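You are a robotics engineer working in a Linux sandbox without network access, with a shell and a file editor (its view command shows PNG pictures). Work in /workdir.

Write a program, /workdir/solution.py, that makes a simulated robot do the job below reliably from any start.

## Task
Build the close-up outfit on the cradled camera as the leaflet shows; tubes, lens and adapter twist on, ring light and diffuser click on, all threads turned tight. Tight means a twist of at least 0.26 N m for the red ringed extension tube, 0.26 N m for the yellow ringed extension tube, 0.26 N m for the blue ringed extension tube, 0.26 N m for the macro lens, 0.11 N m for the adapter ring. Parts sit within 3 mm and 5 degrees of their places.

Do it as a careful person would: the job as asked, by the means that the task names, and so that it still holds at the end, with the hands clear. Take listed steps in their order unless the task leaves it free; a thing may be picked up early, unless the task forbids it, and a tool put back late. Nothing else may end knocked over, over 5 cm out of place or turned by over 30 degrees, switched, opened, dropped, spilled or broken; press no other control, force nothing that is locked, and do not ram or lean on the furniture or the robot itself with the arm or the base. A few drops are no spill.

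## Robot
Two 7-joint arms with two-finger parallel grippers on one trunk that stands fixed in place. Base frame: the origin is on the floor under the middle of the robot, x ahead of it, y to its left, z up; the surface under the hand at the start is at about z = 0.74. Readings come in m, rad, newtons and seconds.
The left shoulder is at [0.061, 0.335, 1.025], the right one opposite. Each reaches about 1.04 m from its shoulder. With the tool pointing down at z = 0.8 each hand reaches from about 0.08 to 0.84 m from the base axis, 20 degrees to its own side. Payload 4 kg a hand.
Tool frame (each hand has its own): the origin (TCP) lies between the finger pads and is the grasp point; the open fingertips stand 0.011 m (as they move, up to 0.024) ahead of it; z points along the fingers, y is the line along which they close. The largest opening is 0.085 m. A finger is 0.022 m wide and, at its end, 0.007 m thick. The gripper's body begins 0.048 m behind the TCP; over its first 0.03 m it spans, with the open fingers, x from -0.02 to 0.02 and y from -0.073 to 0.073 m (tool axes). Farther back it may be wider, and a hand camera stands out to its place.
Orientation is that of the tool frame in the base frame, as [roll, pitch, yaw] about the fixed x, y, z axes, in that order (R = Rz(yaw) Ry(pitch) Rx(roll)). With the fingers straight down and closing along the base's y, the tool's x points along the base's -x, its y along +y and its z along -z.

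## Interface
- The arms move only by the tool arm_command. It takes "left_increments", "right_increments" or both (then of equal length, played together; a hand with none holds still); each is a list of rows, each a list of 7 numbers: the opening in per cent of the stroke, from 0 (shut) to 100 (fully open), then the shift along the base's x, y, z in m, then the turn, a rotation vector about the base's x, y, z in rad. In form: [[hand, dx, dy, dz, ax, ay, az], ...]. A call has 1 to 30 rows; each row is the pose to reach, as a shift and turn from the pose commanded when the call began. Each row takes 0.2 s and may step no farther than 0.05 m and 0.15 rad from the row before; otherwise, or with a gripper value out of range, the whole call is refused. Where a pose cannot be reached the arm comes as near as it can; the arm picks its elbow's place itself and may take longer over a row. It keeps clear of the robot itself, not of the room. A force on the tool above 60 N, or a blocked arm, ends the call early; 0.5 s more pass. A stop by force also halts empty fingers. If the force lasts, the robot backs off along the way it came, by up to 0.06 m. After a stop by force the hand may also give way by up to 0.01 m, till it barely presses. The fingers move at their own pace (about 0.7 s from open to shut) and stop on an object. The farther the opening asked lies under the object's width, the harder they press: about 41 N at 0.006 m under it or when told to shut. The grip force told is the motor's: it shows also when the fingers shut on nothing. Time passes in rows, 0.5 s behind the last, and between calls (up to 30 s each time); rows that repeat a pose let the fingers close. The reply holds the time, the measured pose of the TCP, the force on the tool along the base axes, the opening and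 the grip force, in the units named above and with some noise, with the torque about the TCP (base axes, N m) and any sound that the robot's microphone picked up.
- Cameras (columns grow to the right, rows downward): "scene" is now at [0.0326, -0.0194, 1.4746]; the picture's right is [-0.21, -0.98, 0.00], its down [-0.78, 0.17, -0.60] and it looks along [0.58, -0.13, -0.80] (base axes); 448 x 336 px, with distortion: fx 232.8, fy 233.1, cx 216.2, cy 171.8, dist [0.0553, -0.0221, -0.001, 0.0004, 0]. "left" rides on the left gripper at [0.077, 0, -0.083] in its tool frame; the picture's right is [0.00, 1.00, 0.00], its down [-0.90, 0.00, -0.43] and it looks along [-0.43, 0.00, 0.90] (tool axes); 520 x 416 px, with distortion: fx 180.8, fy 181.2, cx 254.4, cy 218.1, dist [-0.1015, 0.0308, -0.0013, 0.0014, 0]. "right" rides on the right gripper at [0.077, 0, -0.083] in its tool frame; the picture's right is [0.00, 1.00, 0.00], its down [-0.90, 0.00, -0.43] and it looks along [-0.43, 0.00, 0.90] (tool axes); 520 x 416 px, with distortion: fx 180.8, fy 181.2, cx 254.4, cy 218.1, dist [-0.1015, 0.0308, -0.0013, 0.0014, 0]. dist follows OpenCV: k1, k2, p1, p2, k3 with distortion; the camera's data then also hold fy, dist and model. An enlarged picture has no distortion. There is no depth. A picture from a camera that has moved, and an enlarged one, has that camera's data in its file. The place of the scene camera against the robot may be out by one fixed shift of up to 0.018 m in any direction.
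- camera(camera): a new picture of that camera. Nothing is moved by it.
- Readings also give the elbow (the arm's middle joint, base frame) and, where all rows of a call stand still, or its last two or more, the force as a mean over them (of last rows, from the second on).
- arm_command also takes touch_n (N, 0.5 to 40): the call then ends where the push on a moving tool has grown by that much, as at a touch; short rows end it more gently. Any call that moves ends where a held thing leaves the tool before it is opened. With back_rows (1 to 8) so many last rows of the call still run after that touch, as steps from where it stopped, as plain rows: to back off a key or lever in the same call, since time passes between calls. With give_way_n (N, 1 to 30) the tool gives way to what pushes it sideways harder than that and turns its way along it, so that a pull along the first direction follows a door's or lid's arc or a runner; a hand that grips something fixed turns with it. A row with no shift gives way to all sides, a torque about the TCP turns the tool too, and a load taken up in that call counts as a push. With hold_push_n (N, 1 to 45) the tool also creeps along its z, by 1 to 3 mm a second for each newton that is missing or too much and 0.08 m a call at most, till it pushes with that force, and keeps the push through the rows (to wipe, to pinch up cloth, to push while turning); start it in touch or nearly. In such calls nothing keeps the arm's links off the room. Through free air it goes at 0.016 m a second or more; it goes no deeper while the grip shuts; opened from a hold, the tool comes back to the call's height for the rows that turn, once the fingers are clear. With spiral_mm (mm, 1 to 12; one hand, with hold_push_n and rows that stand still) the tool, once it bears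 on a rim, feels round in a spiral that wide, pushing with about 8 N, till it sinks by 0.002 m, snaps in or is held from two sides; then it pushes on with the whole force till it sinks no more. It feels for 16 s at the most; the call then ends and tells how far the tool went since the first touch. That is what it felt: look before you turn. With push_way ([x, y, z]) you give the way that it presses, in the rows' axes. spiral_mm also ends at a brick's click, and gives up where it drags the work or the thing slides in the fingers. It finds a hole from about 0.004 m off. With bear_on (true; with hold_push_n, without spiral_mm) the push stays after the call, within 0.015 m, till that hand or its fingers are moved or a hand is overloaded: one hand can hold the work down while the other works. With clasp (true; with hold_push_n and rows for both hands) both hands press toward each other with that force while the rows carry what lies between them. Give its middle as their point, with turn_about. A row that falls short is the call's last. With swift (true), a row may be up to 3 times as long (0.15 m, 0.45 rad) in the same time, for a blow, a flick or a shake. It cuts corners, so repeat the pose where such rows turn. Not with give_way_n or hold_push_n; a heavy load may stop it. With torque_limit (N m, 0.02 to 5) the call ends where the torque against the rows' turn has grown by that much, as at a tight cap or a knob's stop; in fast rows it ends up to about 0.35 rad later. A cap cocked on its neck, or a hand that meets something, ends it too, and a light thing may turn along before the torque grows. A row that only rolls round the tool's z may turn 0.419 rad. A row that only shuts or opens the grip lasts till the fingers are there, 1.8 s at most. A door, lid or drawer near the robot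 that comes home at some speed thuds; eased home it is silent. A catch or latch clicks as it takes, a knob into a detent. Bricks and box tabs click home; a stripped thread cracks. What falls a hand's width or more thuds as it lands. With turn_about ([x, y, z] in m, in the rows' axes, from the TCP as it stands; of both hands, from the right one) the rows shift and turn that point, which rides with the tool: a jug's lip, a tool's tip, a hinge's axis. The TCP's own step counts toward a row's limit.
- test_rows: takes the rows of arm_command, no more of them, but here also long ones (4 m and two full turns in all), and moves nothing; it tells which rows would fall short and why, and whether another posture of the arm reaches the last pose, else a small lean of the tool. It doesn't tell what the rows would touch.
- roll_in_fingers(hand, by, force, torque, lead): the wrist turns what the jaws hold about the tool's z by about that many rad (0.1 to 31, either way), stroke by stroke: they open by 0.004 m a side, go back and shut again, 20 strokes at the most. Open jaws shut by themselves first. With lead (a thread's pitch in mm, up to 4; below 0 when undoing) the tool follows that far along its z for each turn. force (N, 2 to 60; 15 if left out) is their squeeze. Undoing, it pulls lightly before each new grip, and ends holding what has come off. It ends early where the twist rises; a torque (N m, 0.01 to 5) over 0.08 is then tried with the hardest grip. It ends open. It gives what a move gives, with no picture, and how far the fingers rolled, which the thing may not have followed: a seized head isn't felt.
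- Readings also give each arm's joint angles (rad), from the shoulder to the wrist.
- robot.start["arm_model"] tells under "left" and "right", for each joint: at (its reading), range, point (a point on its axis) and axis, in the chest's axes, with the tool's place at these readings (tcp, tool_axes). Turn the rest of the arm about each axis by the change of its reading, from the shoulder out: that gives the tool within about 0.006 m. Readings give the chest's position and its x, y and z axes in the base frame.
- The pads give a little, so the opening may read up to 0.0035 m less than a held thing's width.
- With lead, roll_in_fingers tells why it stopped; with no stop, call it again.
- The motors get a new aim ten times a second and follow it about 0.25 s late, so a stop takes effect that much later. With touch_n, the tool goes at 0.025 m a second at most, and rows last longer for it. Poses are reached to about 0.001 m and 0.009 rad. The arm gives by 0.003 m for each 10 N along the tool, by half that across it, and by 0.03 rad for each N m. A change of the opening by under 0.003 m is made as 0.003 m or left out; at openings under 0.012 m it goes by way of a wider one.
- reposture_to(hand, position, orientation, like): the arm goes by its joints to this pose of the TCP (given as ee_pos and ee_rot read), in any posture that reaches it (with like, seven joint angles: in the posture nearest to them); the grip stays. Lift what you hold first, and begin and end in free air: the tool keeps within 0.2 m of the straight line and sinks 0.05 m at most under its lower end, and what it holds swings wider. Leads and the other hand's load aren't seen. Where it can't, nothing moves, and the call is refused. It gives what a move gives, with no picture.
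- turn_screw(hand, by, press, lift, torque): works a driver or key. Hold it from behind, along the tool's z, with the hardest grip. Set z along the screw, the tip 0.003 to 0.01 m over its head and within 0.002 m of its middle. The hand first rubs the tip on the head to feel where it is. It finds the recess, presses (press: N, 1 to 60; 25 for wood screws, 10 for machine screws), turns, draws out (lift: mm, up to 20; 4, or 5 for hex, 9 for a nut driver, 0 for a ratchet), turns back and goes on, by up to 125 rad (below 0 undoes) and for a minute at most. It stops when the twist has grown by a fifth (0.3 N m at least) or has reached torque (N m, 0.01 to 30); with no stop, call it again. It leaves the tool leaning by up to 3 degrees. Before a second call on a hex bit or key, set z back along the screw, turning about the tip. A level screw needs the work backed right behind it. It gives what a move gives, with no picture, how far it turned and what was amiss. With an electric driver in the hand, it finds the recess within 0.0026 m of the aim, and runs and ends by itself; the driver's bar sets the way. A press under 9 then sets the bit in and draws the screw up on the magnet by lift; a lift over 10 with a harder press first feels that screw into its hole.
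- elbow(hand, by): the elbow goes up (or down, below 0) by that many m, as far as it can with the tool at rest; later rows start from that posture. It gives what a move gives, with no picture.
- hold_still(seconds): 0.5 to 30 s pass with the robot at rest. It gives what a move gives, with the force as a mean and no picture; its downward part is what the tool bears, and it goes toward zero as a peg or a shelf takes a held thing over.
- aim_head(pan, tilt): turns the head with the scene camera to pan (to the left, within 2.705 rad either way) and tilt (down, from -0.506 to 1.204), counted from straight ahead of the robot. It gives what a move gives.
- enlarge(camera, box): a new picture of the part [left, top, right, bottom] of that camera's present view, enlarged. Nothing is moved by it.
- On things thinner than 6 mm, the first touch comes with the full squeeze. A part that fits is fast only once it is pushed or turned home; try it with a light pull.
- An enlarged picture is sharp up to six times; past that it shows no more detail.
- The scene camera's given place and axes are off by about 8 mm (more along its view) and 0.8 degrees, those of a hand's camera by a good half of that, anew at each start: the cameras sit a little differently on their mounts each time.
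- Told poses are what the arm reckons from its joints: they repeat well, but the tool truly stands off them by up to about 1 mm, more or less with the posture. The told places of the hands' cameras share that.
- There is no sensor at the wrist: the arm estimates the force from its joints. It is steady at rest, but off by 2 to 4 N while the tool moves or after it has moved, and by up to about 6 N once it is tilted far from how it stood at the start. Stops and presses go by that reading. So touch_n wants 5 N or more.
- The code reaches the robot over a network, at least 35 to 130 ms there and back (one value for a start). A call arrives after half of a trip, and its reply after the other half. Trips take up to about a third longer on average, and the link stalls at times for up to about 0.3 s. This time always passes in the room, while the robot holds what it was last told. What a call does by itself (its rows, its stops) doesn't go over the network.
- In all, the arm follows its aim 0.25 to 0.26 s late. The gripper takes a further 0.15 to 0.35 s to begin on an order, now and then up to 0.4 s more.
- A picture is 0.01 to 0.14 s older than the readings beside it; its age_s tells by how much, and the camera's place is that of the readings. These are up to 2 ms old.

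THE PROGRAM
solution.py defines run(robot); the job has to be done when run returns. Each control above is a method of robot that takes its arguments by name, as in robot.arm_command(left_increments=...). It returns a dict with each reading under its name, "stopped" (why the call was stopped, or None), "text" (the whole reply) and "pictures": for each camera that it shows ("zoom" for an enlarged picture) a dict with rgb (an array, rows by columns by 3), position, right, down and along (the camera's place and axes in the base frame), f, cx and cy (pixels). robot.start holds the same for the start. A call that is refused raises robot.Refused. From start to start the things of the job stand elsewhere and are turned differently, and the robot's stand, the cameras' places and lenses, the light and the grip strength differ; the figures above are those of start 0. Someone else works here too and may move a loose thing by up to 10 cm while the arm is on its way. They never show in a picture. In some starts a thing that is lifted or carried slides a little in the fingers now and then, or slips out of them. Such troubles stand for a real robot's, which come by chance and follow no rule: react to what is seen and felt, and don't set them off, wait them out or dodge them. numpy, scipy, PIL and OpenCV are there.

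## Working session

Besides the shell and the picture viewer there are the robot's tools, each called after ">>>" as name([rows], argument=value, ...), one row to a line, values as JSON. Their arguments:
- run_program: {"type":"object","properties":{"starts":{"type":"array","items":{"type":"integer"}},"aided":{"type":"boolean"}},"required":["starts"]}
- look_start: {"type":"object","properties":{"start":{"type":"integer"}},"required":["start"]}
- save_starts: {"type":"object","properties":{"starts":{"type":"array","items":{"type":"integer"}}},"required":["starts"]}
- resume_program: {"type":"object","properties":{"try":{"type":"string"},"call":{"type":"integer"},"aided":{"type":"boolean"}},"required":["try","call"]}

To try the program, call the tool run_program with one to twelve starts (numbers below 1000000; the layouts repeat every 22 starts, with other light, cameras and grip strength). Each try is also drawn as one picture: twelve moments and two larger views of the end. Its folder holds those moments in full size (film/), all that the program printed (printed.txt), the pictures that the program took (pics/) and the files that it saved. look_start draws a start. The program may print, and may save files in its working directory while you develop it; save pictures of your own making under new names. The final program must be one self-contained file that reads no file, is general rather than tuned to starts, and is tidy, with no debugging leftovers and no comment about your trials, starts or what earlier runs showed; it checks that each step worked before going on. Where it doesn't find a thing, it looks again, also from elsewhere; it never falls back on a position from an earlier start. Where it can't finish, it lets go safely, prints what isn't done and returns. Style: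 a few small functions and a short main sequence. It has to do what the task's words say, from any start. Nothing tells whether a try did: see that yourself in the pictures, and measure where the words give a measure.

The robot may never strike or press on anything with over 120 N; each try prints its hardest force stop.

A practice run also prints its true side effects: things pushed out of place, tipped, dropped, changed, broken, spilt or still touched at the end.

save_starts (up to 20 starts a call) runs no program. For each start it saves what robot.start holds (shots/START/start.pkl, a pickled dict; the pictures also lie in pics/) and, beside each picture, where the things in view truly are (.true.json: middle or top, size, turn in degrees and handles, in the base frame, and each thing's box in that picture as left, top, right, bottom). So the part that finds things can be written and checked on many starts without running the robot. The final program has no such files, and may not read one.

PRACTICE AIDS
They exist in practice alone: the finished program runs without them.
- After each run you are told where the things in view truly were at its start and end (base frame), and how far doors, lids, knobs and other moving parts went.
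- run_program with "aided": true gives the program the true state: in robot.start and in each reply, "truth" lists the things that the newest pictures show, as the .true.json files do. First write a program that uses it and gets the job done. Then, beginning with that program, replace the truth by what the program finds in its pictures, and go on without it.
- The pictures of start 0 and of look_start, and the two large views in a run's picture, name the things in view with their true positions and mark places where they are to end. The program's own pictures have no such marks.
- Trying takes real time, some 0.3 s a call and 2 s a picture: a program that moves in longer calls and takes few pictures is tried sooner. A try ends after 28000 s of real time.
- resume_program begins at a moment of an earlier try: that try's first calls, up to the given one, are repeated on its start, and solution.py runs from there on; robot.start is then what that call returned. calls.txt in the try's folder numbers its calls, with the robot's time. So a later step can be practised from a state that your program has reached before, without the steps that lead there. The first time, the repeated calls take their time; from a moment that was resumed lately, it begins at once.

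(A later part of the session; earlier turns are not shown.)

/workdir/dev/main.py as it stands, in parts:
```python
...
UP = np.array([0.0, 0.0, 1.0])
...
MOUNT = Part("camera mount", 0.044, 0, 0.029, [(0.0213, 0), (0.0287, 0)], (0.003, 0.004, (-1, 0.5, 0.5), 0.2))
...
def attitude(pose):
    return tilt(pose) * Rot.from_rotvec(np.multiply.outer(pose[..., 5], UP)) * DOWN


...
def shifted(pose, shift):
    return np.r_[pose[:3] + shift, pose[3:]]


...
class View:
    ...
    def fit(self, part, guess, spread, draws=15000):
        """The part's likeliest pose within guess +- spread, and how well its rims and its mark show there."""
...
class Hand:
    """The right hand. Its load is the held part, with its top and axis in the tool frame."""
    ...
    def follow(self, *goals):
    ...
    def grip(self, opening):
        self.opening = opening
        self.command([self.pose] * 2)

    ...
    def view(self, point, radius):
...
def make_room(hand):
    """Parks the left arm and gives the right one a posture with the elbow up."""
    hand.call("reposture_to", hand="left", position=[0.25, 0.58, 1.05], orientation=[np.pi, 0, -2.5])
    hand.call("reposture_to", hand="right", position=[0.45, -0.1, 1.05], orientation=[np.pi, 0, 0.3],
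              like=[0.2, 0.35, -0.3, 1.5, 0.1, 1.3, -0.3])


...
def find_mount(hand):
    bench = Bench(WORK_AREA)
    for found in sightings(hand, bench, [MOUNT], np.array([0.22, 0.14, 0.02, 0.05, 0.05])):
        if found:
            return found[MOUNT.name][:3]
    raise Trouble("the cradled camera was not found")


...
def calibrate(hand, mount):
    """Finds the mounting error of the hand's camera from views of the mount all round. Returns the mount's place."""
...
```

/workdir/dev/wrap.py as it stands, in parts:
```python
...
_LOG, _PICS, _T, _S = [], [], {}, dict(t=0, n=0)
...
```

View /workdir/pics/a.png

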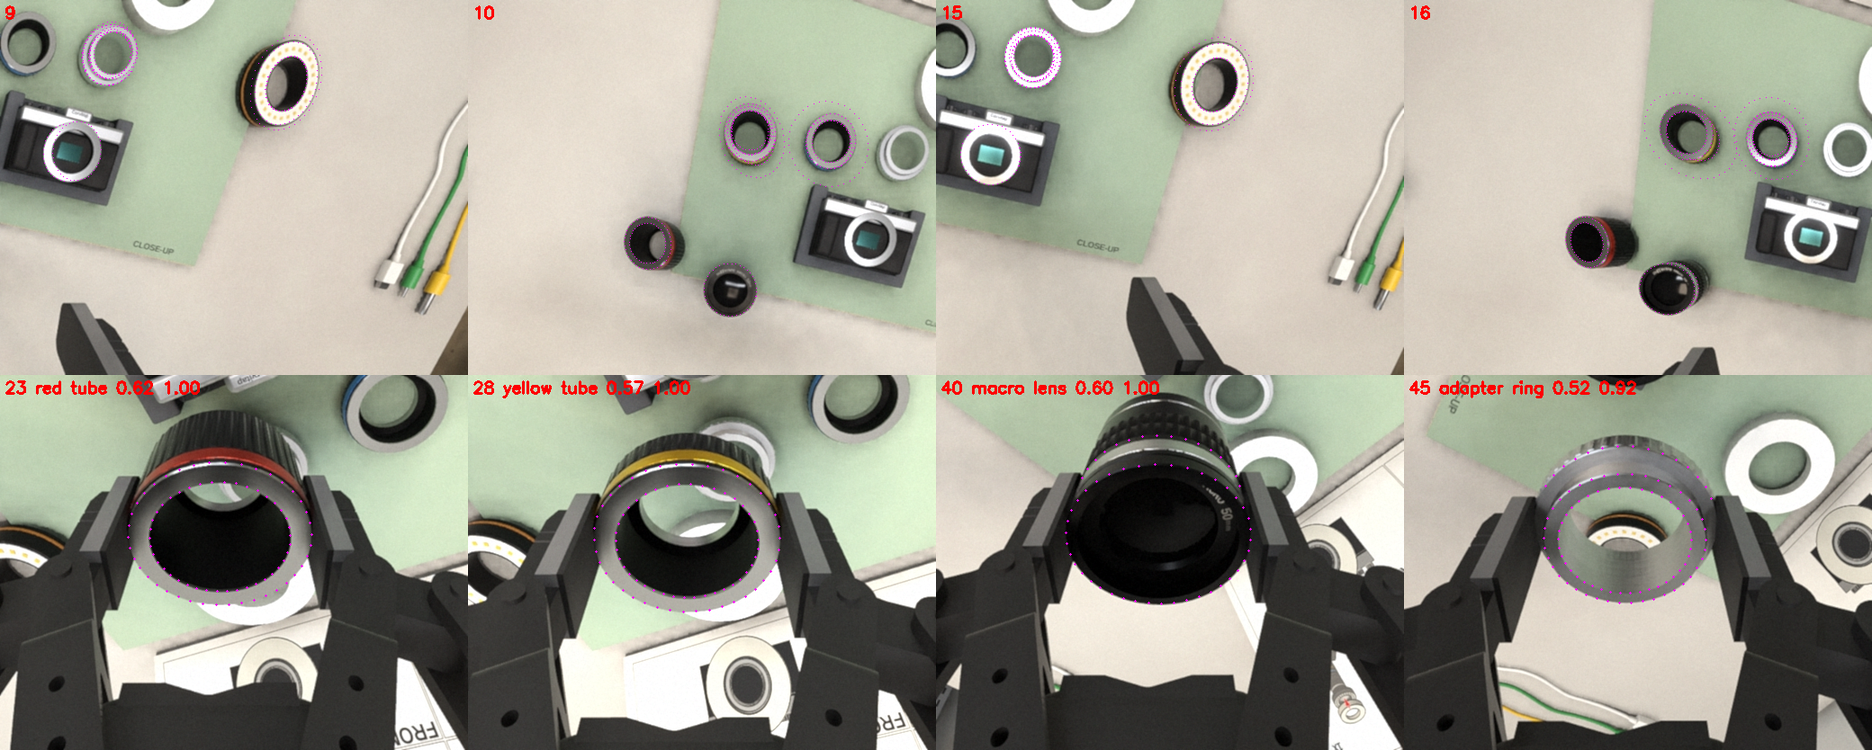

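```bash
cd /workdir && cat > dev/x1.py <<'E'

def run(robot):
    hand = Hand(robot)
    make_room(hand)
    mount = calibrate(hand, find_mount(hand))
    out=[]
    for yaw in (-3.6,-0.6):
        R=attitude(np.r_[0,0,0,0,0,yaw])
        for x,y,h,w in [(0,0,.06,.085),(0,0,.025,.085),(0,0,.025,.056),(0,0,.035,0.0),(.02,0,.025,.085),(-.04,0,.04,.085),(-.08,0,.04,.085),(-.12,0,.04,.085),(-.04,.06,.04,.085),(-.04,-.06,.04,.085),(0,0,.12,.085)]:
            if w==0: x=-0.05
            g=np.r_[mount+R.apply([x,y,-h]),0,0,yaw]
            hand.opening=w
            hand.follow(shifted(hand.pose,UP*0.02),shifted(g,UP*0.02),g); hand.grip(w)
            v=hand.view(mount,0.045); pose,q,_=v.fit(MOUNT,np.r_[mount,0,0],np.array([.01,.01,.01,.001,.001]))
            e=R.inv().apply(pose[:3]-mount)*1000
            pic=_PICS[-1]['pic']
            print(yaw,x,y,h,w,e.round(2),round(q,2),(hand.turn.inv().apply(pic['position']-hand.pose[:3])*1000).round(1))
E
cat dev/main.py dev/x1.py dev/wrap.py > solution.py
```

```text
(no output)
```

>>> run_program(starts=[0,5], aided=true)

```text
start 0: the program ran to its end; ended at 97 s after 87 calls; force stops 0; side effects: none; picture: runs/016_start0/film.png
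truly, at the start (base frame, m): red ringed extension tube middle [0.48, 0.113, 0.765], turned 39.0 degrees; yellow ringed extension tube middle [0.618, 0.034, 0.76], turned -62.0 degrees; blue ringed extension tube middle [0.634, -0.054, 0.757], turned -79.0 degrees; macro lens middle [0.452, 0.019, 0.778], turned -100.0 degrees; adapter ring middle [0.645, -0.14, 0.758], turned -90.0 degrees; ring light middle [0.664, -0.334, 0.755], turned 107.0 degrees; diffuser ring middle [0.727, -0.18, 0.756], turned -90.0 degrees; cradled camera body middle [0.547, -0.115, 0.774], turned -90.0 degrees; close-up work board middle [0.615, -0.115, 0.755], turned -90.0 degrees; blue plug middle [0.499, 0.36, 0.746], turned -90.0 degrees; red plug middle [0.499, 0.4, 0.746], turned -90.0 degrees; blue lead middle [0.67, 0.36, 0.743]
truly, at the end (base frame, m): red ringed extension tube middle [0.48, 0.113, 0.765], turned 39.0 degrees; yellow ringed extension tube middle [0.618, 0.034, 0.76], turned -62.0 degrees; blue ringed extension tube middle [0.634, -0.054, 0.757], turned -79.0 degrees; macro lens middle [0.452, 0.019, 0.778], turned -100.0 degrees; adapter ring middle [0.645, -0.14, 0.758], turned -90.0 degrees; ring light middle [0.664, -0.334, 0.755], turned 107.0 degrees; diffuser ring middle [0.727, -0.18, 0.756], turned -90.0 degrees; cradled camera body middle [0.547, -0.115, 0.774], turned -90.0 degrees; close-up work board middle [0.615, -0.115, 0.755], turned -90.0 degrees; close-up leaflet middle [0.894, -0.094, 0.873], turned -89.0 degrees; red plug middle [0.499, 0.4, 0.746], turned -90.0 degrees; blue plug middle [0.499, 0.36, 0.746], turned -90.0 degrees
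-3.6 0 0 0.06 0.085 [ 0.08  0.09 -0.14] 0.67 [ 77.1   0.2 -82.2]
-3.6 0 0 0.025 0.085 [ 0.08  0.12 -0.17] 0.64 [ 76.7   0.1 -82.3]
-3.6 0 0 0.025 0.056 [-0.02 -0.05  0.08] 0.6 [ 76.5  -0.2 -82.1]
-3.6 -0.05 0 0.035 0.0 [-0.53 -0.49  0.33] 0.64 [ 76.6  -0.1 -82.1]
-3.6 0.02 0 0.025 0.085 [ 0.27 -0.27  0.11] 0.67 [ 76.6   0.  -81.9]
-3.6 -0.04 0 0.04 0.085 [-0.23 -0.32  0.33] 0.69 [ 77.   -0.3 -81.8]
-3.6 -0.08 0 0.04 0.085 [-0.38 -0.41  0.12] 0.75 [ 76.9   0.1 -82.3]
-3.6 -0.12 0 0.04 0.085 [-0.58 -0.49  0.13] 0.76 [ 76.8  -0.2 -82. ]
-3.6 -0.04 0.06 0.04 0.085 [-0.57  0.31  0.02] 0.71 [ 76.8   0.2 -82.2]
-3.6 -0.04 -0.06 0.04 0.085 [-0.11 -0.61 -0.45] 0.68 [ 76.6  -0.  -82.1]
-3.6 0 0 0.12 0.085 [-0.2   0.17 -0.04] 0.76 [ 76.7  -0.1 -82. ]
-0.6 0 0 0.06 0.085 [-0.3  -0.07  0.31] 0.65 [ 77.1  -0.1 -81.8]
-0.6 0 0 0.025 0.085 [-0.45 -0.36  0.38] 0.6 [ 77.   -0.2 -82. ]
-0.6 0 0 0.025 0.056 [-0.3  -0.14  0.15] 0.57 [ 76.8   0.1 -82.1]
-0.6 -0.05 0 0.035 0.0 [-0.91 -0.18  0.32] 0.75 [ 77.   -0.3 -82.1]
-0.6 0.02 0 0.025 0.085 [-0.21 -0.16  0.19] 0.58 [ 76.8  -0.2 -82.1]
-0.6 -0.04 0 0.04 0.085 [-0.86 -0.22  0.09] 0.74 [ 77.    0.  -82.2]
-0.6 -0.08 0 0.04 0.085 [-0.94 -0.4   0.54] 0.7 [ 77.2  -0.1 -82. ]
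-0.6 -0.12 0 0.04 0.085 [-1.02 -0.44  0.39] 0.76 [ 76.9  -0.1 -82.1]
-0.6 -0.04 0.06 0.04 0.085 [-0.94 -0.21  0.62] 0.68 [ 76.9  -0.2 -82. ]
-0.6 -0.04 -0.06 0.04 0.085 [-0.59 -0.51 -0.14] 0.71 [ 76.9   0.  -82.2]
-0.6 0 0 0.12 0.085 [-0.07  0.18 -0.31] 0.72 [ 77.   -0.2 -82.2]
end t 97.2

start 5: the program ran to its end; ended at 98 s after 87 calls; force stops 0; side effects: none; picture: runs/016_start5/film.png
truly, at the start (base frame, m): red ringed extension tube middle [0.551, -0.003, 0.768], turned 35.0 degrees; yellow ringed extension tube middle [0.806, -0.11, 0.76], turned -102.0 degrees; blue ringed extension tube middle [0.789, -0.359, 0.757], turned -116.0 degrees; macro lens middle [0.527, -0.353, 0.778], turned -101.0 degrees; adapter ring middle [0.695, -0.19, 0.758], turned -90.0 degrees; ring light middle [0.685, -0.364, 0.756], turned 79.0 degrees; diffuser ring middle [0.777, -0.23, 0.756], turned -90.0 degrees; blue plug middle [0.55, 0.31, 0.746], turned -90.0 degrees; cradled camera body middle [0.597, -0.165, 0.774], turned -90.0 degrees; red plug middle [0.55, 0.35, 0.746], turned -90.0 degrees; white plug middle [0.55, -0.63, 0.745], turned -90.0 degrees; blue lead middle [0.72, 0.31, 0.743]; close-up work board middle [0.665, -0.165, 0.755], turned -90.0 degrees; green plug middle [0.547, -0.664, 0.746], turned -90.0 degrees; red lead middle [0.72, 0.35, 0.743]; yellow plug middle [0.539, -0.701, 0.747], turned -90.0 degrees
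truly, at the end (base frame, m): red ringed extension tube middle [0.551, -0.003, 0.768], turned 35.0 degrees; yellow ringed extension tube middle [0.806, -0.11, 0.76], turned -102.0 degrees; blue ringed extension tube middle [0.789, -0.359, 0.757], turned -116.0 degrees; macro lens middle [0.527, -0.353, 0.778], turned -101.0 degrees; adapter ring middle [0.695, -0.19, 0.758], turned -90.0 degrees; ring light middle [0.685, -0.364, 0.756], turned 79.0 degrees; diffuser ring middle [0.777, -0.23, 0.756], turned -90.0 degrees; cradled camera body middle [0.597, -0.165, 0.774], turned -90.0 degrees; close-up work board middle [0.665, -0.165, 0.755], turned -90.0 degrees; close-up leaflet middle [0.958, -0.176, 0.873], turned -90.0 degrees
-3.6 0 0 0.06 0.085 [-0.01 -0.24  0.02] 0.65 [ 77.1  -0.  -82.3]
-3.6 0 0 0.025 0.085 [ 0.22 -0.14  0.07] 0.65 [ 77.1   0.2 -82.5]
-3.6 0 0 0.025 0.056 [ 0.07 -0.24 -0.04] 0.62 [ 76.8  -0.1 -82.2]
-3.6 -0.05 0 0.035 0.0 [-0.36 -0.21  0.29] 0.65 [ 76.9   0.  -82.3]
-3.6 0.02 0 0.025 0.085 [ 0.19 -0.16 -0.03] 0.66 [ 76.9  -0.2 -82.5]
-3.6 -0.04 0 0.04 0.085 [-0.45 -0.3   0.49] 0.66 [ 76.8  -0.2 -82.2]
-3.6 -0.08 0 0.04 0.085 [-0.41 -0.26  0.12] 0.79 [ 76.8   0.1 -82.3]
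-3.6 -0.12 0 0.04 0.085 [-0.65 -0.2  -0.04] 0.54 [ 76.8   0.1 -82.4]
-3.6 -0.04 0.06 0.04 0.085 [-0.24  0.13  0.01] 0.69 [ 77.   -0.2 -82.2]
-3.6 -0.04 -0.06 0.04 0.085 [-0.21 -0.96 -0.32] 0.68 [ 76.7  -0.4 -82.2]
-3.6 0 0 0.12 0.085 [ 0.19 -0.02 -0.03] 0.75 [ 77.1   0.  -82.6]
-0.6 0 0 0.06 0.085 [-0.27  0.08  0.4 ] 0.67 [ 76.6   0.3 -82.1]
-0.6 0 0 0.025 0.085 [-0.28 -0.27  0.6 ] 0.63 [ 77.1   0.  -82.1]
-0.6 0 0 0.025 0.056 [-0.21 -0.12  0.26] 0.6 [ 76.9   0.1 -82.3]
-0.6 -0.05 0 0.035 0.0 [-0.74 -0.01  0.5 ] 0.77 [ 77.    0.2 -82.2]
-0.6 0.02 0 0.025 0.085 [-0.26 -0.1   0.7 ] 0.59 [ 76.7  -0.1 -81.9]
-0.6 -0.04 0 0.04 0.085 [-0.45 -0.31  0.5 ] 0.76 [ 77.   -0.2 -82.2]
-0.6 -0.08 0 0.04 0.085 [-0.75 -0.29  0.48] 0.73 [ 76.6   0.1 -82.4]
-0.6 -0.12 0 0.04 0.085 [-0.79 -0.13  0.15] 0.52 [ 77.    0.2 -82.1]
-0.6 -0.04 0.06 0.04 0.085 [-0.51  0.23  0.64] 0.7 [ 76.9   0.1 -82.1]
-0.6 -0.04 -0.06 0.04 0.085 [-0.64 -0.53  0.23] 0.68 [ 77.    0.3 -82.1]
-0.6 0 0 0.12 0.085 [0.13 0.03 0.14] 0.73 [ 76.9   0.1 -82.4]
end t 97.6
```

```bash
cd /workdir; ls; ls dev runs; cat dev/main.py
```

```text
dev
lg.py
mont.py
pics
runs
shots
solution.py
start0
tab.py
dev:
b2.py
base.py
bench.pkl
bench.py
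build.sh
c1.py
c2.py
cal1.npy
cal6.pkl
collect.py
e1.py
e2.py
e3.py
e4.py
e5.py
e6.py
g1.py
g2.py
g3.py
main.py
motion.py
old
show.py
v1.py
vis0.py
wrap.py
x1.py

runs:
002_start1
004_start0
005_start1
006_start1
007_start1
008_start1
009_start21
010_start21
011_start21
012_start21
013_start21
014_start0
014_start11
014_start13
014_start15
014_start5
014_start7
015_start0
015_start13
015_start5
016_start0
016_start5
"""Builds the close-up outfit on the cradled camera, with the right hand and its camera."""
from collections import namedtuple

import cv2
import numpy as np
from scipy.ndimage import maximum_filter1d
from scipy.optimize import least_squares
from scipy.spatial.transform import Rotation as Rot

UP = np.array([0.0, 0.0, 1.0])
DOWN = Rot.from_euler("xyz", [np.pi, 0, np.pi])
RANDOM = np.random.default_rng(0)

# sink: how deep a part sits in the one below. rims: its sharp circular edges, as (radius, depth under the top).
# mark: a circle of telling colour, as (radius, depth, weights on log RGB, least value).
# grip: how deep the fingertips go. wall: the middle radius of the wall, for parts too wide for the jaws.
# lead, torque: the pitch of the thread and the twist to tighten it with; parts without them click on.
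Part = namedtuple("Part", "name height sink radius rims mark grip wall lead torque", defaults=[0] * 4)
TUBE = [(0.0211, 0), (0.0274, 0)]
MOUNT = Part("camera mount", 0.044, 0, 0.029, [(0.0213, 0), (0.0287, 0)], (0.003, 0.004, (-1, 0.5, 0.5), 0.2))
PARTS = [
    Part("red tube", 0.041, 0.005, 0.029, TUBE, (0.028, 0.005, (1, -1, 0), 0.25), 0.022, lead=1, torque=0.42),
    Part("yellow tube", 0.025, 0.005, 0.029, TUBE, (0.028, 0.005, (0.3, 0.7, -1), 0.35), 0.015, lead=1, torque=0.42),
    Part("blue tube", 0.018, 0.005, 0.029, TUBE, (0.028, 0.005, (-0.7, -0.3, 1), 0.25), 0.010, lead=1, torque=0.42),
    Part("macro lens", 0.060, 0.005, 0.029, [(0.0275, 0), (0.0278, 0.0155)], (0.012, 0, (0, -1, 0), 0.8), 0.025,
         lead=1, torque=0.42),
    Part("adapter ring", 0.020, 0.003, 0.029, [(0.0196, 0), (0.0238, 0), (0.028, 0.0085)], (0.022, 0, (0, 1, 0), -0.7),
         0.0135, lead=0.75, torque=0.25),
    Part("ring light", 0.017, 0, 0.043, [(0.027, 0), (0.0404, 0)], (0.034, 0, (0, 1, 0), -0.4), 0.007, wall=0.0337),
    Part("diffuser", 0.017, 0.0055, 0.047, [(0.0265, 0), (0.0463, 0)], (0.036, 0, (0, 1, 0), -0.3), 0.007, wall=0.0367),
]

# Blocks are (x, y, half length, half width, corner radius, top). The rig is given from the middle of the mount:
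# table, work board, cradled camera, and the leaning leaflet in three steps.
RIG = np.array([[0, 0, 2, 2, 0, -0.0515], [0.075, 0.004, 0.165, 0.21, 0, -0.0435], [0.003, 0.004, 0.043, 0.064, 0, 0.005],
                [0.46, 0, 0.2, 0.3, 0, 0.01], [0.49, 0, 0.2, 0.3, 0, 0.08], [0.53, 0, 0.2, 0.3, 0, 0.22]])
WORK_AREA = np.array([0.57, -0.05, 0.79])

SHOULDER, WRIST, REACH, STROKE = np.array([0.06, -0.33, 1.025]), 0.31, 0.72, 0.085
YAWS = np.arange(-4.4, -0.39, 0.2)
HOVER = 0.07


class Trouble(Exception):
    """A step did not work."""


def require(condition, complaint):
    if not condition:
        raise Trouble(complaint)


# A part's pose is the middle of its top and the x and y of the turn that tilts its axis.
# The hand's pose is its TCP, the same tilt, and a yaw.

def tilt(pose):
    return Rot.from_rotvec(np.insert(np.asarray(pose, float)[..., 3:5], 2, 0, axis=-1))


def attitude(pose):
    return tilt(pose) * Rot.from_rotvec(np.multiply.outer(pose[..., 5], UP)) * DOWN


def part_pose(top, axis):
    hinge = np.cross(UP, axis)[:2]
    return np.r_[top, hinge * np.arctan2(np.hypot(*hinge), axis[2]) / (np.hypot(*hinge) + 1e-9)]


def hand_pose(tcp, turn, yaw_near):
    pose = part_pose(tcp, -turn.apply(UP))
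    yaw = (tilt(pose).inv() * turn * DOWN.inv()).as_rotvec()[2]
    return np.r_[pose, yaw_near + (yaw - yaw_near + np.pi) % (2 * np.pi) - np.pi]


def shifted(pose, shift):
    return np.r_[pose[:3] + shift, pose[3:]]


def sample(image, pixels):
    return np.concatenate([cv2.remap(image, np.float32(rows.real), np.float32(rows.imag), cv2.INTER_LINEAR)
                           for rows in np.array_split(pixels, len(pixels) // 30000 + 1)])


class View:
    """An enlarged picture, with the camera's place corrected by its mounting error. Pixels are column + i row."""

    def __init__(self, picture, error):
        axes = Rot.from_matrix(np.transpose([picture[key] for key in ("right", "down", "along")]))
        self.eye = picture["position"] + axes.apply(error[:3])
        self.axes = (axes * Rot.from_rotvec(error[3:])).as_matrix()
        self.f, self.middle = picture["f"], picture["cx"] + 1j * picture["cy"]
        colour = np.log(picture["rgb"] + 30.0)
        self.colour = np.float32(colour - np.percentile(colour, 75, axis=(0, 1)))
        self.edges = {}

    def edge(self, pixels, normals, blur):
        """From 0 to 1: how clearly an edge, weak or strong, runs across each normal."""
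        if blur not in self.edges:
            soft = cv2.GaussianBlur(self.colour, (0, 0), blur)
            edges = ((cv2.Sobel(soft, -1, 1, 0) + 1j * cv2.Sobel(soft, -1, 0, 1)) ** 2).sum(axis=2)
            edges /= cv2.dilate(abs(edges), np.ones((2 * int(1.5 * blur) + 3,) * 2)) + (0.5 / (blur + 0.5)) ** 2
            self.edges[blur] = np.dstack([edges.real, edges.imag])
        found = sample(self.edges[blur], pixels)
        return ((found[..., 0] + 1j * found[..., 1]) * normals.conj() ** 2).real

    def outline(self, circles, poses, count):
        """The pixels of a part's circles at each pose, their normals in the picture, and which are in sight."""
        radius, depth = np.float32(np.repeat(circles, count, axis=0).T)
        angles = np.arange(len(radius)) * 2 * np.pi / count
        turns = np.float32(self.axes.T @ tilt(poses).as_matrix())
        spokes = turns[..., :2] @ np.float32([np.cos(angles), np.sin(angles)])
        points = np.float32((poses[:, :3] - self.eye) @ self.axes)[..., None] - depth * turns[..., 2:] + radius * spokes
        pixels = self.middle + self.f * (points[:, 0] + 1j * points[:, 1]) / points[:, 2]
        loops = pixels.reshape(len(poses), -1, count)
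        normals = 1j * (np.roll(loops, 1, axis=2) - np.roll(loops, -1, axis=2)).reshape(pixels.shape)
        return pixels, normals / abs(normals), ((points * spokes).sum(axis=1) < 0) | (depth == 0)

    def marked(self, part, poses, blur):
        """From 0 to 1: how well the part's telling colour shows at each pose."""
        radius, depth, weights, least = part.mark
        likeness = np.clip((self.colour @ np.float32(weights) - least) * 5 + 0.5, 0, 1)
        likeness = cv2.dilate(likeness, np.ones((int(2 * blur) | 1,) * 2))
        values = sample(likeness, self.outline([(radius, depth)], poses, 16)[0])
        return np.sort(values, axis=1)[:, -3 if depth else 0:].mean(axis=1)

    def outlined(self, part, poses, blur, count):
        pixels, normals, seen = self.outline(part.rims, poses, count)
        return (self.edge(pixels, normals, blur) * seen).sum(axis=1) / seen.sum(axis=1)

    def best(self, part, poses, keep, blur, count):
        merit = self.outlined(part, poses, blur, count) * (0.4 + 0.6 * self.marked(part, poses, blur))
        return poses[np.argsort(-merit)[:keep]]

    def pull(self, part, poses, reach):
        """One least-squares step that draws the rims onto the edges within reach pixels."""
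        pixels, normals, seen = self.outline(part.rims, poses, 64)
        steps = np.linspace(-reach, reach, 11)
        strength = np.array([self.edge(pixels + step * normals, normals, 0.8).clip(1e-3) ** 2 for step in steps])
        strength *= np.exp(-2 * (steps / reach) ** 2)[:, None, None]
        offsets = np.tensordot(steps, strength, 1) / strength.sum(axis=0)
        units = np.diag([3e-4, 3e-4, 3e-4, 0.01, 0.01])
        slopes = np.stack([((self.outline(part.rims, poses + unit, 64)[0] - pixels) / normals).real for unit in units], 1)
        weighted = slopes * (seen * np.sqrt(strength.max(axis=0)))[:, None]
        change = np.linalg.solve(weighted @ slopes.transpose(0, 2, 1) + 0.01 * np.eye(5), weighted @ offsets[..., None])
        return poses + change[..., 0] @ units

    def fit(self, part, guess, spread, draws=15000):
        """The part's likeliest pose within guess +- spread, and how well its rims and its mark show there."""
        scale = self.f / np.linalg.norm(guess[:3] - self.eye)
        low, high = guess - spread, guess + spread
        poses = guess + RANDOM.uniform(-1, 1, (draws, 5)) ** [1, 1, 1, 3, 3] * spread
        for size, keep in ((0.002, 1000), (0.0012, 400), (0.0007, 60)):
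            best = self.best(part, poses, keep, size * scale, 16)
            poses = np.repeat(best, 8000 // keep, axis=0)
            poses = np.clip(poses + RANDOM.normal(size=poses.shape) * size * [0.5, 0.5, 1, 30, 30], low, high)
        for size in np.geomspace(0.002, 0.0005, 12):
            best = np.clip(self.pull(part, best, max(2, size * scale)), low, high)
        best = self.best(part, best, 1, 0.8, 64)
        return best[0], self.outlined(part, best, 0.8, 64)[0], self.marked(part, best, 1)[0]


def tip_ahead(opening):
    """How far the fingertips stand ahead of the TCP."""
    return np.sqrt(0.0571 ** 2 - (opening / 2 - 0.0049) ** 2) - 0.032


def hand_balls(opening):
    """The fingers, gripper, cameras and wrist as balls (x, y, z, radius) in the tool frame."""
    y, z = opening / 2, tip_ahead(opening)
    half = np.array([[0.007, y + 0.0035, z - 0.004, 0.004], [-0.007, y + 0.0035, z - 0.004, 0.004],
                     [0, y + 0.004, z - 0.022, 0.011], [0, y + 0.01, -0.035, 0.018], [0, 0.05, -0.066, 0.026],
                     [0, 0, -0.11, 0.046], [0.077, 0, -0.095, 0.026], [0.045, 0.025, -0.16, 0.032],
                     [0, 0, -0.17, 0.05], [0, 0, -0.24, 0.055], [0, 0, -0.31, 0.06]])
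    return np.vstack([half, half * [1, -1, 1, 1]])


def gaps(poses, balls, blocks):
    """How far each ball stands beside and above each block, at each of the hand's poses."""
    middles = poses[:, None, :3] + balls[:, :3] @ attitude(poses).as_matrix().transpose(0, 2, 1)
    beside = np.linalg.norm((abs(middles[:, :, None, :2] - blocks[:, :2]) - blocks[:, 2:4]).clip(0), axis=-1)
    return beside - blocks[:, 4], middles[..., 2:] - blocks[:, 5]


def stretch(pose):
    """The distance from the shoulder to the wrist."""
    return np.linalg.norm(pose[..., :3] - attitude(pose).apply(UP) * WRIST - SHOULDER, axis=-1)


class Hand:
    """The right hand. Its load is the held part, with its top and axis in the tool frame."""

    def __init__(self, robot):
        self.robot, self.opening, self.load, self.camera_error = robot, STROKE, None, np.zeros(6)
        self.read(robot.start)
        self.lens = robot.start["pictures"]["right"]
        self.eye = self.turn.inv().apply(self.lens["position"] - self.pose[:3])
        self.eye_axes = self.turn.inv().apply([self.lens[key] for key in ("right", "down", "along")])

    def read(self, reply):
        self.turn, self.width = Rot.from_euler("xyz", reply["right_ee_rot"]), reply["right_width"]
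        self.pose = hand_pose(reply["right_ee_pos"], self.turn, reply["right_joint angles"][6] - 2.4)
        return reply

    def call(self, control, **arguments):
        return self.read(getattr(self.robot, control)(**arguments))

    def rows(self, way):
        turns = (attitude(way[1:]) * attitude(way[0]).inv()).as_rotvec()
        return np.c_[np.full(len(turns), self.opening / STROKE * 100), way[1:, :3] - way[0, :3], turns].tolist()

    def command(self, way, **options):
        return self.call("arm_command", right_increments=self.rows(np.array(way)), **options)

    def follow(self, *goals):
        way = [self.pose]
        for goal in goals:
            way += list(line(way[-1], goal)[1:])
        for first in range(0, len(way) - 1, 20):
            stopped = self.command(way[first:first + 21])["stopped"]
            require(not stopped, stopped)
        require(np.linalg.norm(self.pose[:3] - way[-1][:3]) < 0.01, "the arm fell short")

    def settle(self, goal, point=np.zeros(3)):
        """Moves to goal, and corrects till the point of the tool frame is where it should be."""
        self.follow(goal)
        for _ in range(3):
            miss = goal[:3] + attitude(goal).apply(point) - self.pose[:3] - self.turn.apply(point)
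            if np.hypot(*miss[:2]) > 0.0004:
                self.follow(shifted(self.pose, miss))

    def feel(self, goal, force, step):
        """Moves slowly to goal; True if something was touched on the way."""
        return bool(self.command(line(self.pose, goal, step), touch_n=force)["stopped"])

    def press(self, force, **options):
        return self.command([self.pose] * 3, hold_push_n=force, push_way=[0, 0, -1], **options)

    def grip(self, opening):
        self.opening = opening
        self.command([self.pose] * 2)

    def can_follow(self, *goals):
        way = np.vstack([np.linspace(self.pose, goals[0], 12), *goals[1:]])
        return "short" not in self.robot.test_rows(right_increments=self.rows(way))["text"]

    def travel(self, goal, blocks):
        """Moves to goal on a low way that clears the blocks."""
        balls = hand_balls(max(self.width, self.opening))
        if self.load:
            part, top, axis = self.load
            balls = np.vstack([balls, np.r_[top + axis * (part.radius - part.height), part.radius]])
        way = line(self.pose, goal)
        beside, above = gaps(way, balls, blocks)
        lifts = np.where(beside < balls[:, 3:] + 0.015, balls[:, 3:] + 0.015 - above, 0).max(axis=(1, 2))
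        way[:, 2] += maximum_filter1d(lifts, 3)
        self.follow(*way, goal)

    def hold(self, part, pose):
        self.load = part, self.turn.inv().apply(pose[:3] - self.pose[:3]), self.turn.inv().apply(tilt(pose).apply(UP))

    def held_pose(self):
        return part_pose(self.pose[:3] + self.turn.apply(self.load[1]), self.turn.apply(self.load[2]))

    def carrying(self, top, yaw):
        """The hand's pose at about this yaw that has its load upright, with its top there."""
        turn = Rot.from_rotvec(UP * (yaw - self.pose[5])) * tilt(self.held_pose()).inv() * self.turn
        return hand_pose(top - turn.apply(self.load[1]), turn, yaw)

    def view(self, point, radius):
        x, y, z = self.eye_axes @ (self.turn.inv().apply(point - self.pose[:3]) - self.eye)
        middle = np.array([self.lens["cx"], self.lens["cy"]]) + self.lens["f"] * np.array([x, y]) / z
        half = np.array([1.25, 1]) * max(35, self.lens["f"] * radius / z)
        size = np.array(self.lens["rgb"].shape[1::-1])
        half = np.minimum(half, size / 2)
        middle = np.clip(middle, half, size - half)
        reply = self.robot.enlarge(camera="right", box=np.r_[middle - half, middle + half].clip(0).tolist())
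        return View(reply["pictures"]["zoom"], self.camera_error)

    def look(self, part, guess, off=0.015, askew=0.45):
        """The pose of a part close by that is within off metres and askew radians of guess."""
        view = self.view(guess[:3], part.radius + off + 0.005)
        pose, outlined, _ = view.fit(part, guess, np.array([off, off, 0.7 * off, askew, askew]))
        require(outlined > 0.4, f"the {part.name} is not seen where it should be")
        return pose


def line(start, goal, step=0.045):
    count = max(np.linalg.norm(goal[:3] - start[:3]) / step, np.linalg.norm(goal[3:] - start[3:]) / 0.13)
    return np.linspace(start, goal, int(count) + 2)


class Bench:
    """What is known of the table: the mount, the top part of the outfit so far, and the loose parts."""

    def __init__(self, mount):
        self.mount, self.top, self.seat, self.loose = mount, MOUNT, np.r_[mount, 0, 0], {}

    def blocks(self, without=None):
        things = [(self.top, self.seat)] + [(part, pose) for part, pose in self.loose_parts() if part is not without]
        columns = [[*pose[:2] - tilt(pose).apply(UP)[:2] * part.height / 2, 0, 0,
                    part.radius + np.hypot(*pose[3:]) * part.height / 2, pose[2] + np.hypot(*pose[3:]) * part.radius]
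                   for part, pose in things]
        return np.vstack([RIG + [*self.mount[:2], 0, 0, 0, self.mount[2]], columns])

    def loose_parts(self):
        return [(part, self.loose[part.name]) for part in PARTS if part.name in self.loose]

    def skyline(self):
        """The blocks, with a slab as high as the tallest loose part, wherever that may stand by now."""
        return np.vstack([self.blocks(), [0, 0, 2, 2, 0, self.mount[2] + 0.017]])


def make_room(hand):
    """Parks the left arm and gives the right one a posture with the elbow up."""
    hand.call("reposture_to", hand="left", position=[0.25, 0.58, 1.05], orientation=[np.pi, 0, -2.5])
    hand.call("reposture_to", hand="right", position=[0.45, -0.1, 1.05], orientation=[np.pi, 0, 0.3],
              like=[0.2, 0.35, -0.3, 1.5, 0.1, 1.3, -0.3])


def sightings(hand, bench, parts, spread):
    """Looks from one vantage after another. Yields, after each, the best pose so far of each part that was seen."""
    seen = []
    for x, y in ((-0.1, 0.12), (-0.1, -0.12), (-0.2, 0), (-0.04, -0.02), (-0.16, 0.25), (-0.12, -0.25)):
        hand.travel(np.r_[bench.mount + [x, y, 0.25], 0, -0.25, -2.9], bench.skyline())
        for side in (-1, 1):
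            middle = bench.mount + [0.245 - spread[0], side * spread[1], -0.046]
            view = hand.view(middle, 0.2)
            for part in parts:
                pose, outlined, marked = view.fit(part, np.r_[middle + UP * part.height, 0, 0], spread, 100000)
                seen.append((outlined * marked, part, pose))
        found, taken = {}, [] if parts == [MOUNT] else [(bench.top, bench.seat)]
        for merit, part, pose in sorted(seen, key=lambda sighting: -sighting[0]):
            free = all(np.hypot(*(pose - other)[:2]) > 0.7 * (part.radius + thing.radius) for thing, other in taken)
            if merit > 0.3 and free and part.name not in found:
                found[part.name] = pose
                taken.append((part, pose))
        yield found


def find_mount(hand):
    bench = Bench(WORK_AREA)
    for found in sightings(hand, bench, [MOUNT], np.array([0.22, 0.14, 0.02, 0.05, 0.05])):
        if found:
            return found[MOUNT.name][:3]
    raise Trouble("the cradled camera was not found")


def survey(hand, bench, parts):
    for count, bench.loose in enumerate(sightings(hand, bench, parts, np.array([0.24, 0.19, 0.008, 0.45, 0.45]))):
        if len(bench.loose) == len(parts):
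            return
    require(parts[0].name in bench.loose, f"the {parts[0].name} was not found")


def calibrate(hand, mount):
    """Finds the mounting error of the hand's camera from views of the mount all round. Returns the mount's place."""
    shots = []
    for shift, lean_x, lean_y, yaw in (((-0.08, 0.1, 0.22), 0, 0, -3.2), ((-0.02, 0, 0.06), 0, 0, -3.8),
                                       ((0.01, -0.035, 0.075), 0.42, 0, -2.9), ((-0.05, -0.015, 0.11), 0.15, -0.4, -2.1),
                                       ((-0.02, 0.025, 0.075), -0.38, -0.2, -1.2), ((0, 0, 0.06), 0, 0, -0.6),
                                       ((-0.03, -0.12, 0.22), 0, 0, -0.9)):
        hand.travel(np.r_[mount + shift, lean_x, lean_y, yaw], Bench(mount).skyline())
        view = hand.view(mount, 0.055)
        pose, outlined, _ = view.fit(MOUNT, np.r_[mount, 0, 0], np.array([0.035, 0.035, 0.03, 0.08, 0.08]))
        if outlined > 0.4:
            shots.append((view, (pose[:3] - view.eye) @ view.axes))
    require(len(shots) > 4, "the camera mount does not show clearly")

    def misses(x):
        told = [Rot.from_rotvec(-x[3:6]).apply((x[6:] - view.eye) @ view.axes - x[:3]) for view, _ in shots]
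        return np.concatenate([np.r_[a / np.linalg.norm(a) * np.linalg.norm(b) - b, (np.linalg.norm(a) - np.linalg.norm(b)) * 0.06 / b[2]]
                               for a, (_, b) in zip(told, shots)])

    solution = least_squares(misses, np.r_[np.zeros(6), mount], loss="soft_l1", f_scale=0.0005, x_scale=0.001).x
    hand.camera_error = solution[:6]
    return solution[6:]


def grip_width(part):
    """The opening with which the fingers go down, and the one at which they hold the part."""
    return (0.04, 0.02) if part.wall else (0.076, 0.056)


def choose_grip(hand, bench, part, pose):
    """The roomiest grip that the arm reaches, and the pose over it from which the camera sees the part."""
    opening, width = grip_width(part)
    axis, grips, hovers, leans = tilt(pose).apply(UP), [], [], []
    for yaw in YAWS:
        for lean in np.linspace(-0.7, 0.7, 15):
            turn = attitude(np.r_[pose, yaw]) * Rot.from_rotvec([0, lean, 0])
            tcp = pose[:3] - axis * (part.grip - 0.006 * abs(np.sin(lean))) - turn.apply(UP) * tip_ahead(width)
            centred = hand_pose(tcp, turn, yaw)
            for side in {-part.wall, part.wall}:
                grips.append(shifted(centred, turn.apply([0, side, 0])))
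                hovers.append(shifted(centred, axis * HOVER))
                leans.append(lean)
    grips, hovers, balls = np.array(grips), np.array(hovers), hand_balls(opening)
    costs = 10 * np.square(leans) + 0.1 * abs(grips[:, 5] - hand.pose[5])
    for poses in grips, hovers:
        beside, above = gaps(poses, balls, bench.blocks(without=part))
        room = np.hypot(beside.clip(0), above.clip(0)) - balls[:, 3:]
        costs += np.exp(-room / 0.004).sum(axis=(1, 2)) + np.where(stretch(poses) < REACH, 0, np.inf)
    for index in np.argsort(costs)[:40]:
        if costs[index] < 100 and hand.can_follow(hovers[index], grips[index]):
            return grips[index], hovers[index]
    raise Trouble(f"no grip reaches the {part.name}")


def take(hand, bench, part):
    """Picks the part up where a last close look shows it."""
    opening, width = grip_width(part)
    grip, hover = choose_grip(hand, bench, part, bench.loose[part.name])
    for _ in range(4):
        hand.travel(hover, bench.skyline())
        pose = hand.look(part, bench.loose[part.name])
        pose[3:] *= np.hypot(*pose[3:]) > 0.05
        bench.loose[part.name] = pose
        grip, hover = choose_grip(hand, bench, part, pose)
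        if np.linalg.norm((hover - hand.pose) * [1, 1, 1, 0.05, 0.05, 0.05]) < 0.006:
            break
    axis = tilt(pose).apply(UP)
    hand.opening = opening
    hand.follow(shifted(grip, axis * HOVER))
    hand.settle(shifted(grip, axis * (part.grip + 0.008)))
    require(not hand.feel(grip, 10, 0.005), f"the fingers met something beside the {part.name}")
    hand.grip(0)
    require(abs(hand.width - width) < 0.006, f"the {part.name} is not in the fingers")
    hand.hold(part, pose)
    del bench.loose[part.name]
    hand.follow(shifted(grip, axis * HOVER))


def put_on(hand, bench, part):
    """Lowers the held part into its seat and lets go of it there."""
    for _ in range(3):
        top = bench.seat[:3] + UP * (part.height - part.sink)
        options = [hand.carrying(top + UP * 0.045, yaw) for yaw in YAWS]
        options = [shifted(pose, -2 * part.radius * attitude(pose * [1, 1, 1, 0, 0, 1]).apply([1, 0, 0])) for pose in options]
        hand.travel(min(options, key=lambda pose: abs(stretch(pose) - 0.6) + 0.02 * abs(pose[5] - hand.pose[5])), bench.skyline())
        bench.seat = hand.look(bench.top, bench.seat, 0.008, 0.03) * [1, 1, 1, 0, 0]
        hand.hold(part, hand.look(part, hand.held_pose()))
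        goal = hand.carrying(bench.seat[:3] + UP * (part.height - part.sink), hand.pose[5])
        hand.follow(shifted(goal, UP * 0.03))
        hand.settle(shifted(goal, UP * (part.sink + 0.004)), hand.load[1] - hand.load[2] * part.height)
        hand.feel(shifted(hand.pose, -UP * (part.sink + 0.012)), 6, 0.002)
        if part.sink and hand.pose[2] - goal[2] > 0.3 * part.sink:
            hand.press(10, spiral_mm=3)
        if hand.pose[2] - goal[2] < max(0.3 * part.sink, 0.001):
            return let_go(hand, part)
        hand.follow(shifted(hand.pose, UP * 0.03))
    raise Trouble(f"the {part.name} does not go into its seat")


def let_go(hand, part):
    hand.load = None
    hand.grip(grip_width(part)[1] + 0.015)
    hand.follow(shifted(hand.pose, UP * (part.grip + 0.03)))
    hand.opening = STROKE


def inspect(hand, bench, part, sink):
    """The pose of the part on the outfit, which has to be centred, level and sunk this deep."""
    goal = shifted(bench.seat, UP * (part.height - sink))
    hand.travel(np.r_[shifted(goal, UP * 0.055), -2.6], bench.skyline())
    pose = hand.look(part, goal, 0.01)
    require(np.hypot(*(pose - goal)[:2]) < 0.002 and abs(pose[2] - goal[2]) < 0.0025 and np.hypot(*pose[3:]) < 0.06,
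            f"the {part.name} does not sit right")
    return pose * [1, 1, 1, 0, 0]


def twist(hand, part, pose):
    """Turns the part till the torque is reached twice over with no more turn to speak of."""
    grip = np.r_[shifted(pose, UP * (tip_ahead(0.056) - part.grip)), hand.pose[5]]
    hand.opening = 0.07
    hand.settle(shifted(grip, UP * (part.grip + 0.003)))
    require(not hand.feel(grip, 10, 0.005), f"the fingers met the {part.name}")
    for _ in range(4):
        reply = hand.call("roll_in_fingers", hand="right", by=15 if part.lead < 1 else 3, force=20, torque=part.torque, lead=part.lead)
        if "torque asked" in (reply["stopped"] or "") and abs(reply["fingers rolled"]) < 0.15:
            return let_go(hand, part)
    raise Trouble(f"the {part.name} does not come tight")


def click(hand, part, pose):
    """Presses the part with both fingertips till it snaps on."""
    touch = np.r_[shifted(pose, UP * tip_ahead(0.062)), hand.pose[5]]
    hand.opening = 0.062
    hand.settle(shifted(touch, UP * 0.005))
    hand.feel(shifted(touch, -UP * 0.005), 6, 0.002)
    snapped = any("snap" in hand.press(force)["text"] for force in (14, 20, 26, 32, 38))
    for _ in range(2):
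        hand.command(line(hand.pose, shifted(touch, UP * 0.02)))
    hand.opening = STROKE
    require(snapped, f"the {part.name} does not click on")


def add(hand, bench, part):
    if part.name not in bench.loose:
        survey(hand, bench, PARTS[PARTS.index(part):])
    take(hand, bench, part)
    put_on(hand, bench, part)
    (twist if part.torque else click)(hand, part, inspect(hand, bench, part, part.sink))
    bench.top, bench.seat = part, inspect(hand, bench, part, part.sink or 0.0075)


def run(robot):
    hand = Hand(robot)
    make_room(hand)
    bench = Bench(calibrate(hand, find_mount(hand)))
    for part in PARTS:
        add(hand, bench, part)
    hand.follow(shifted(hand.pose, [-0.15, 0, 0.03]))
```

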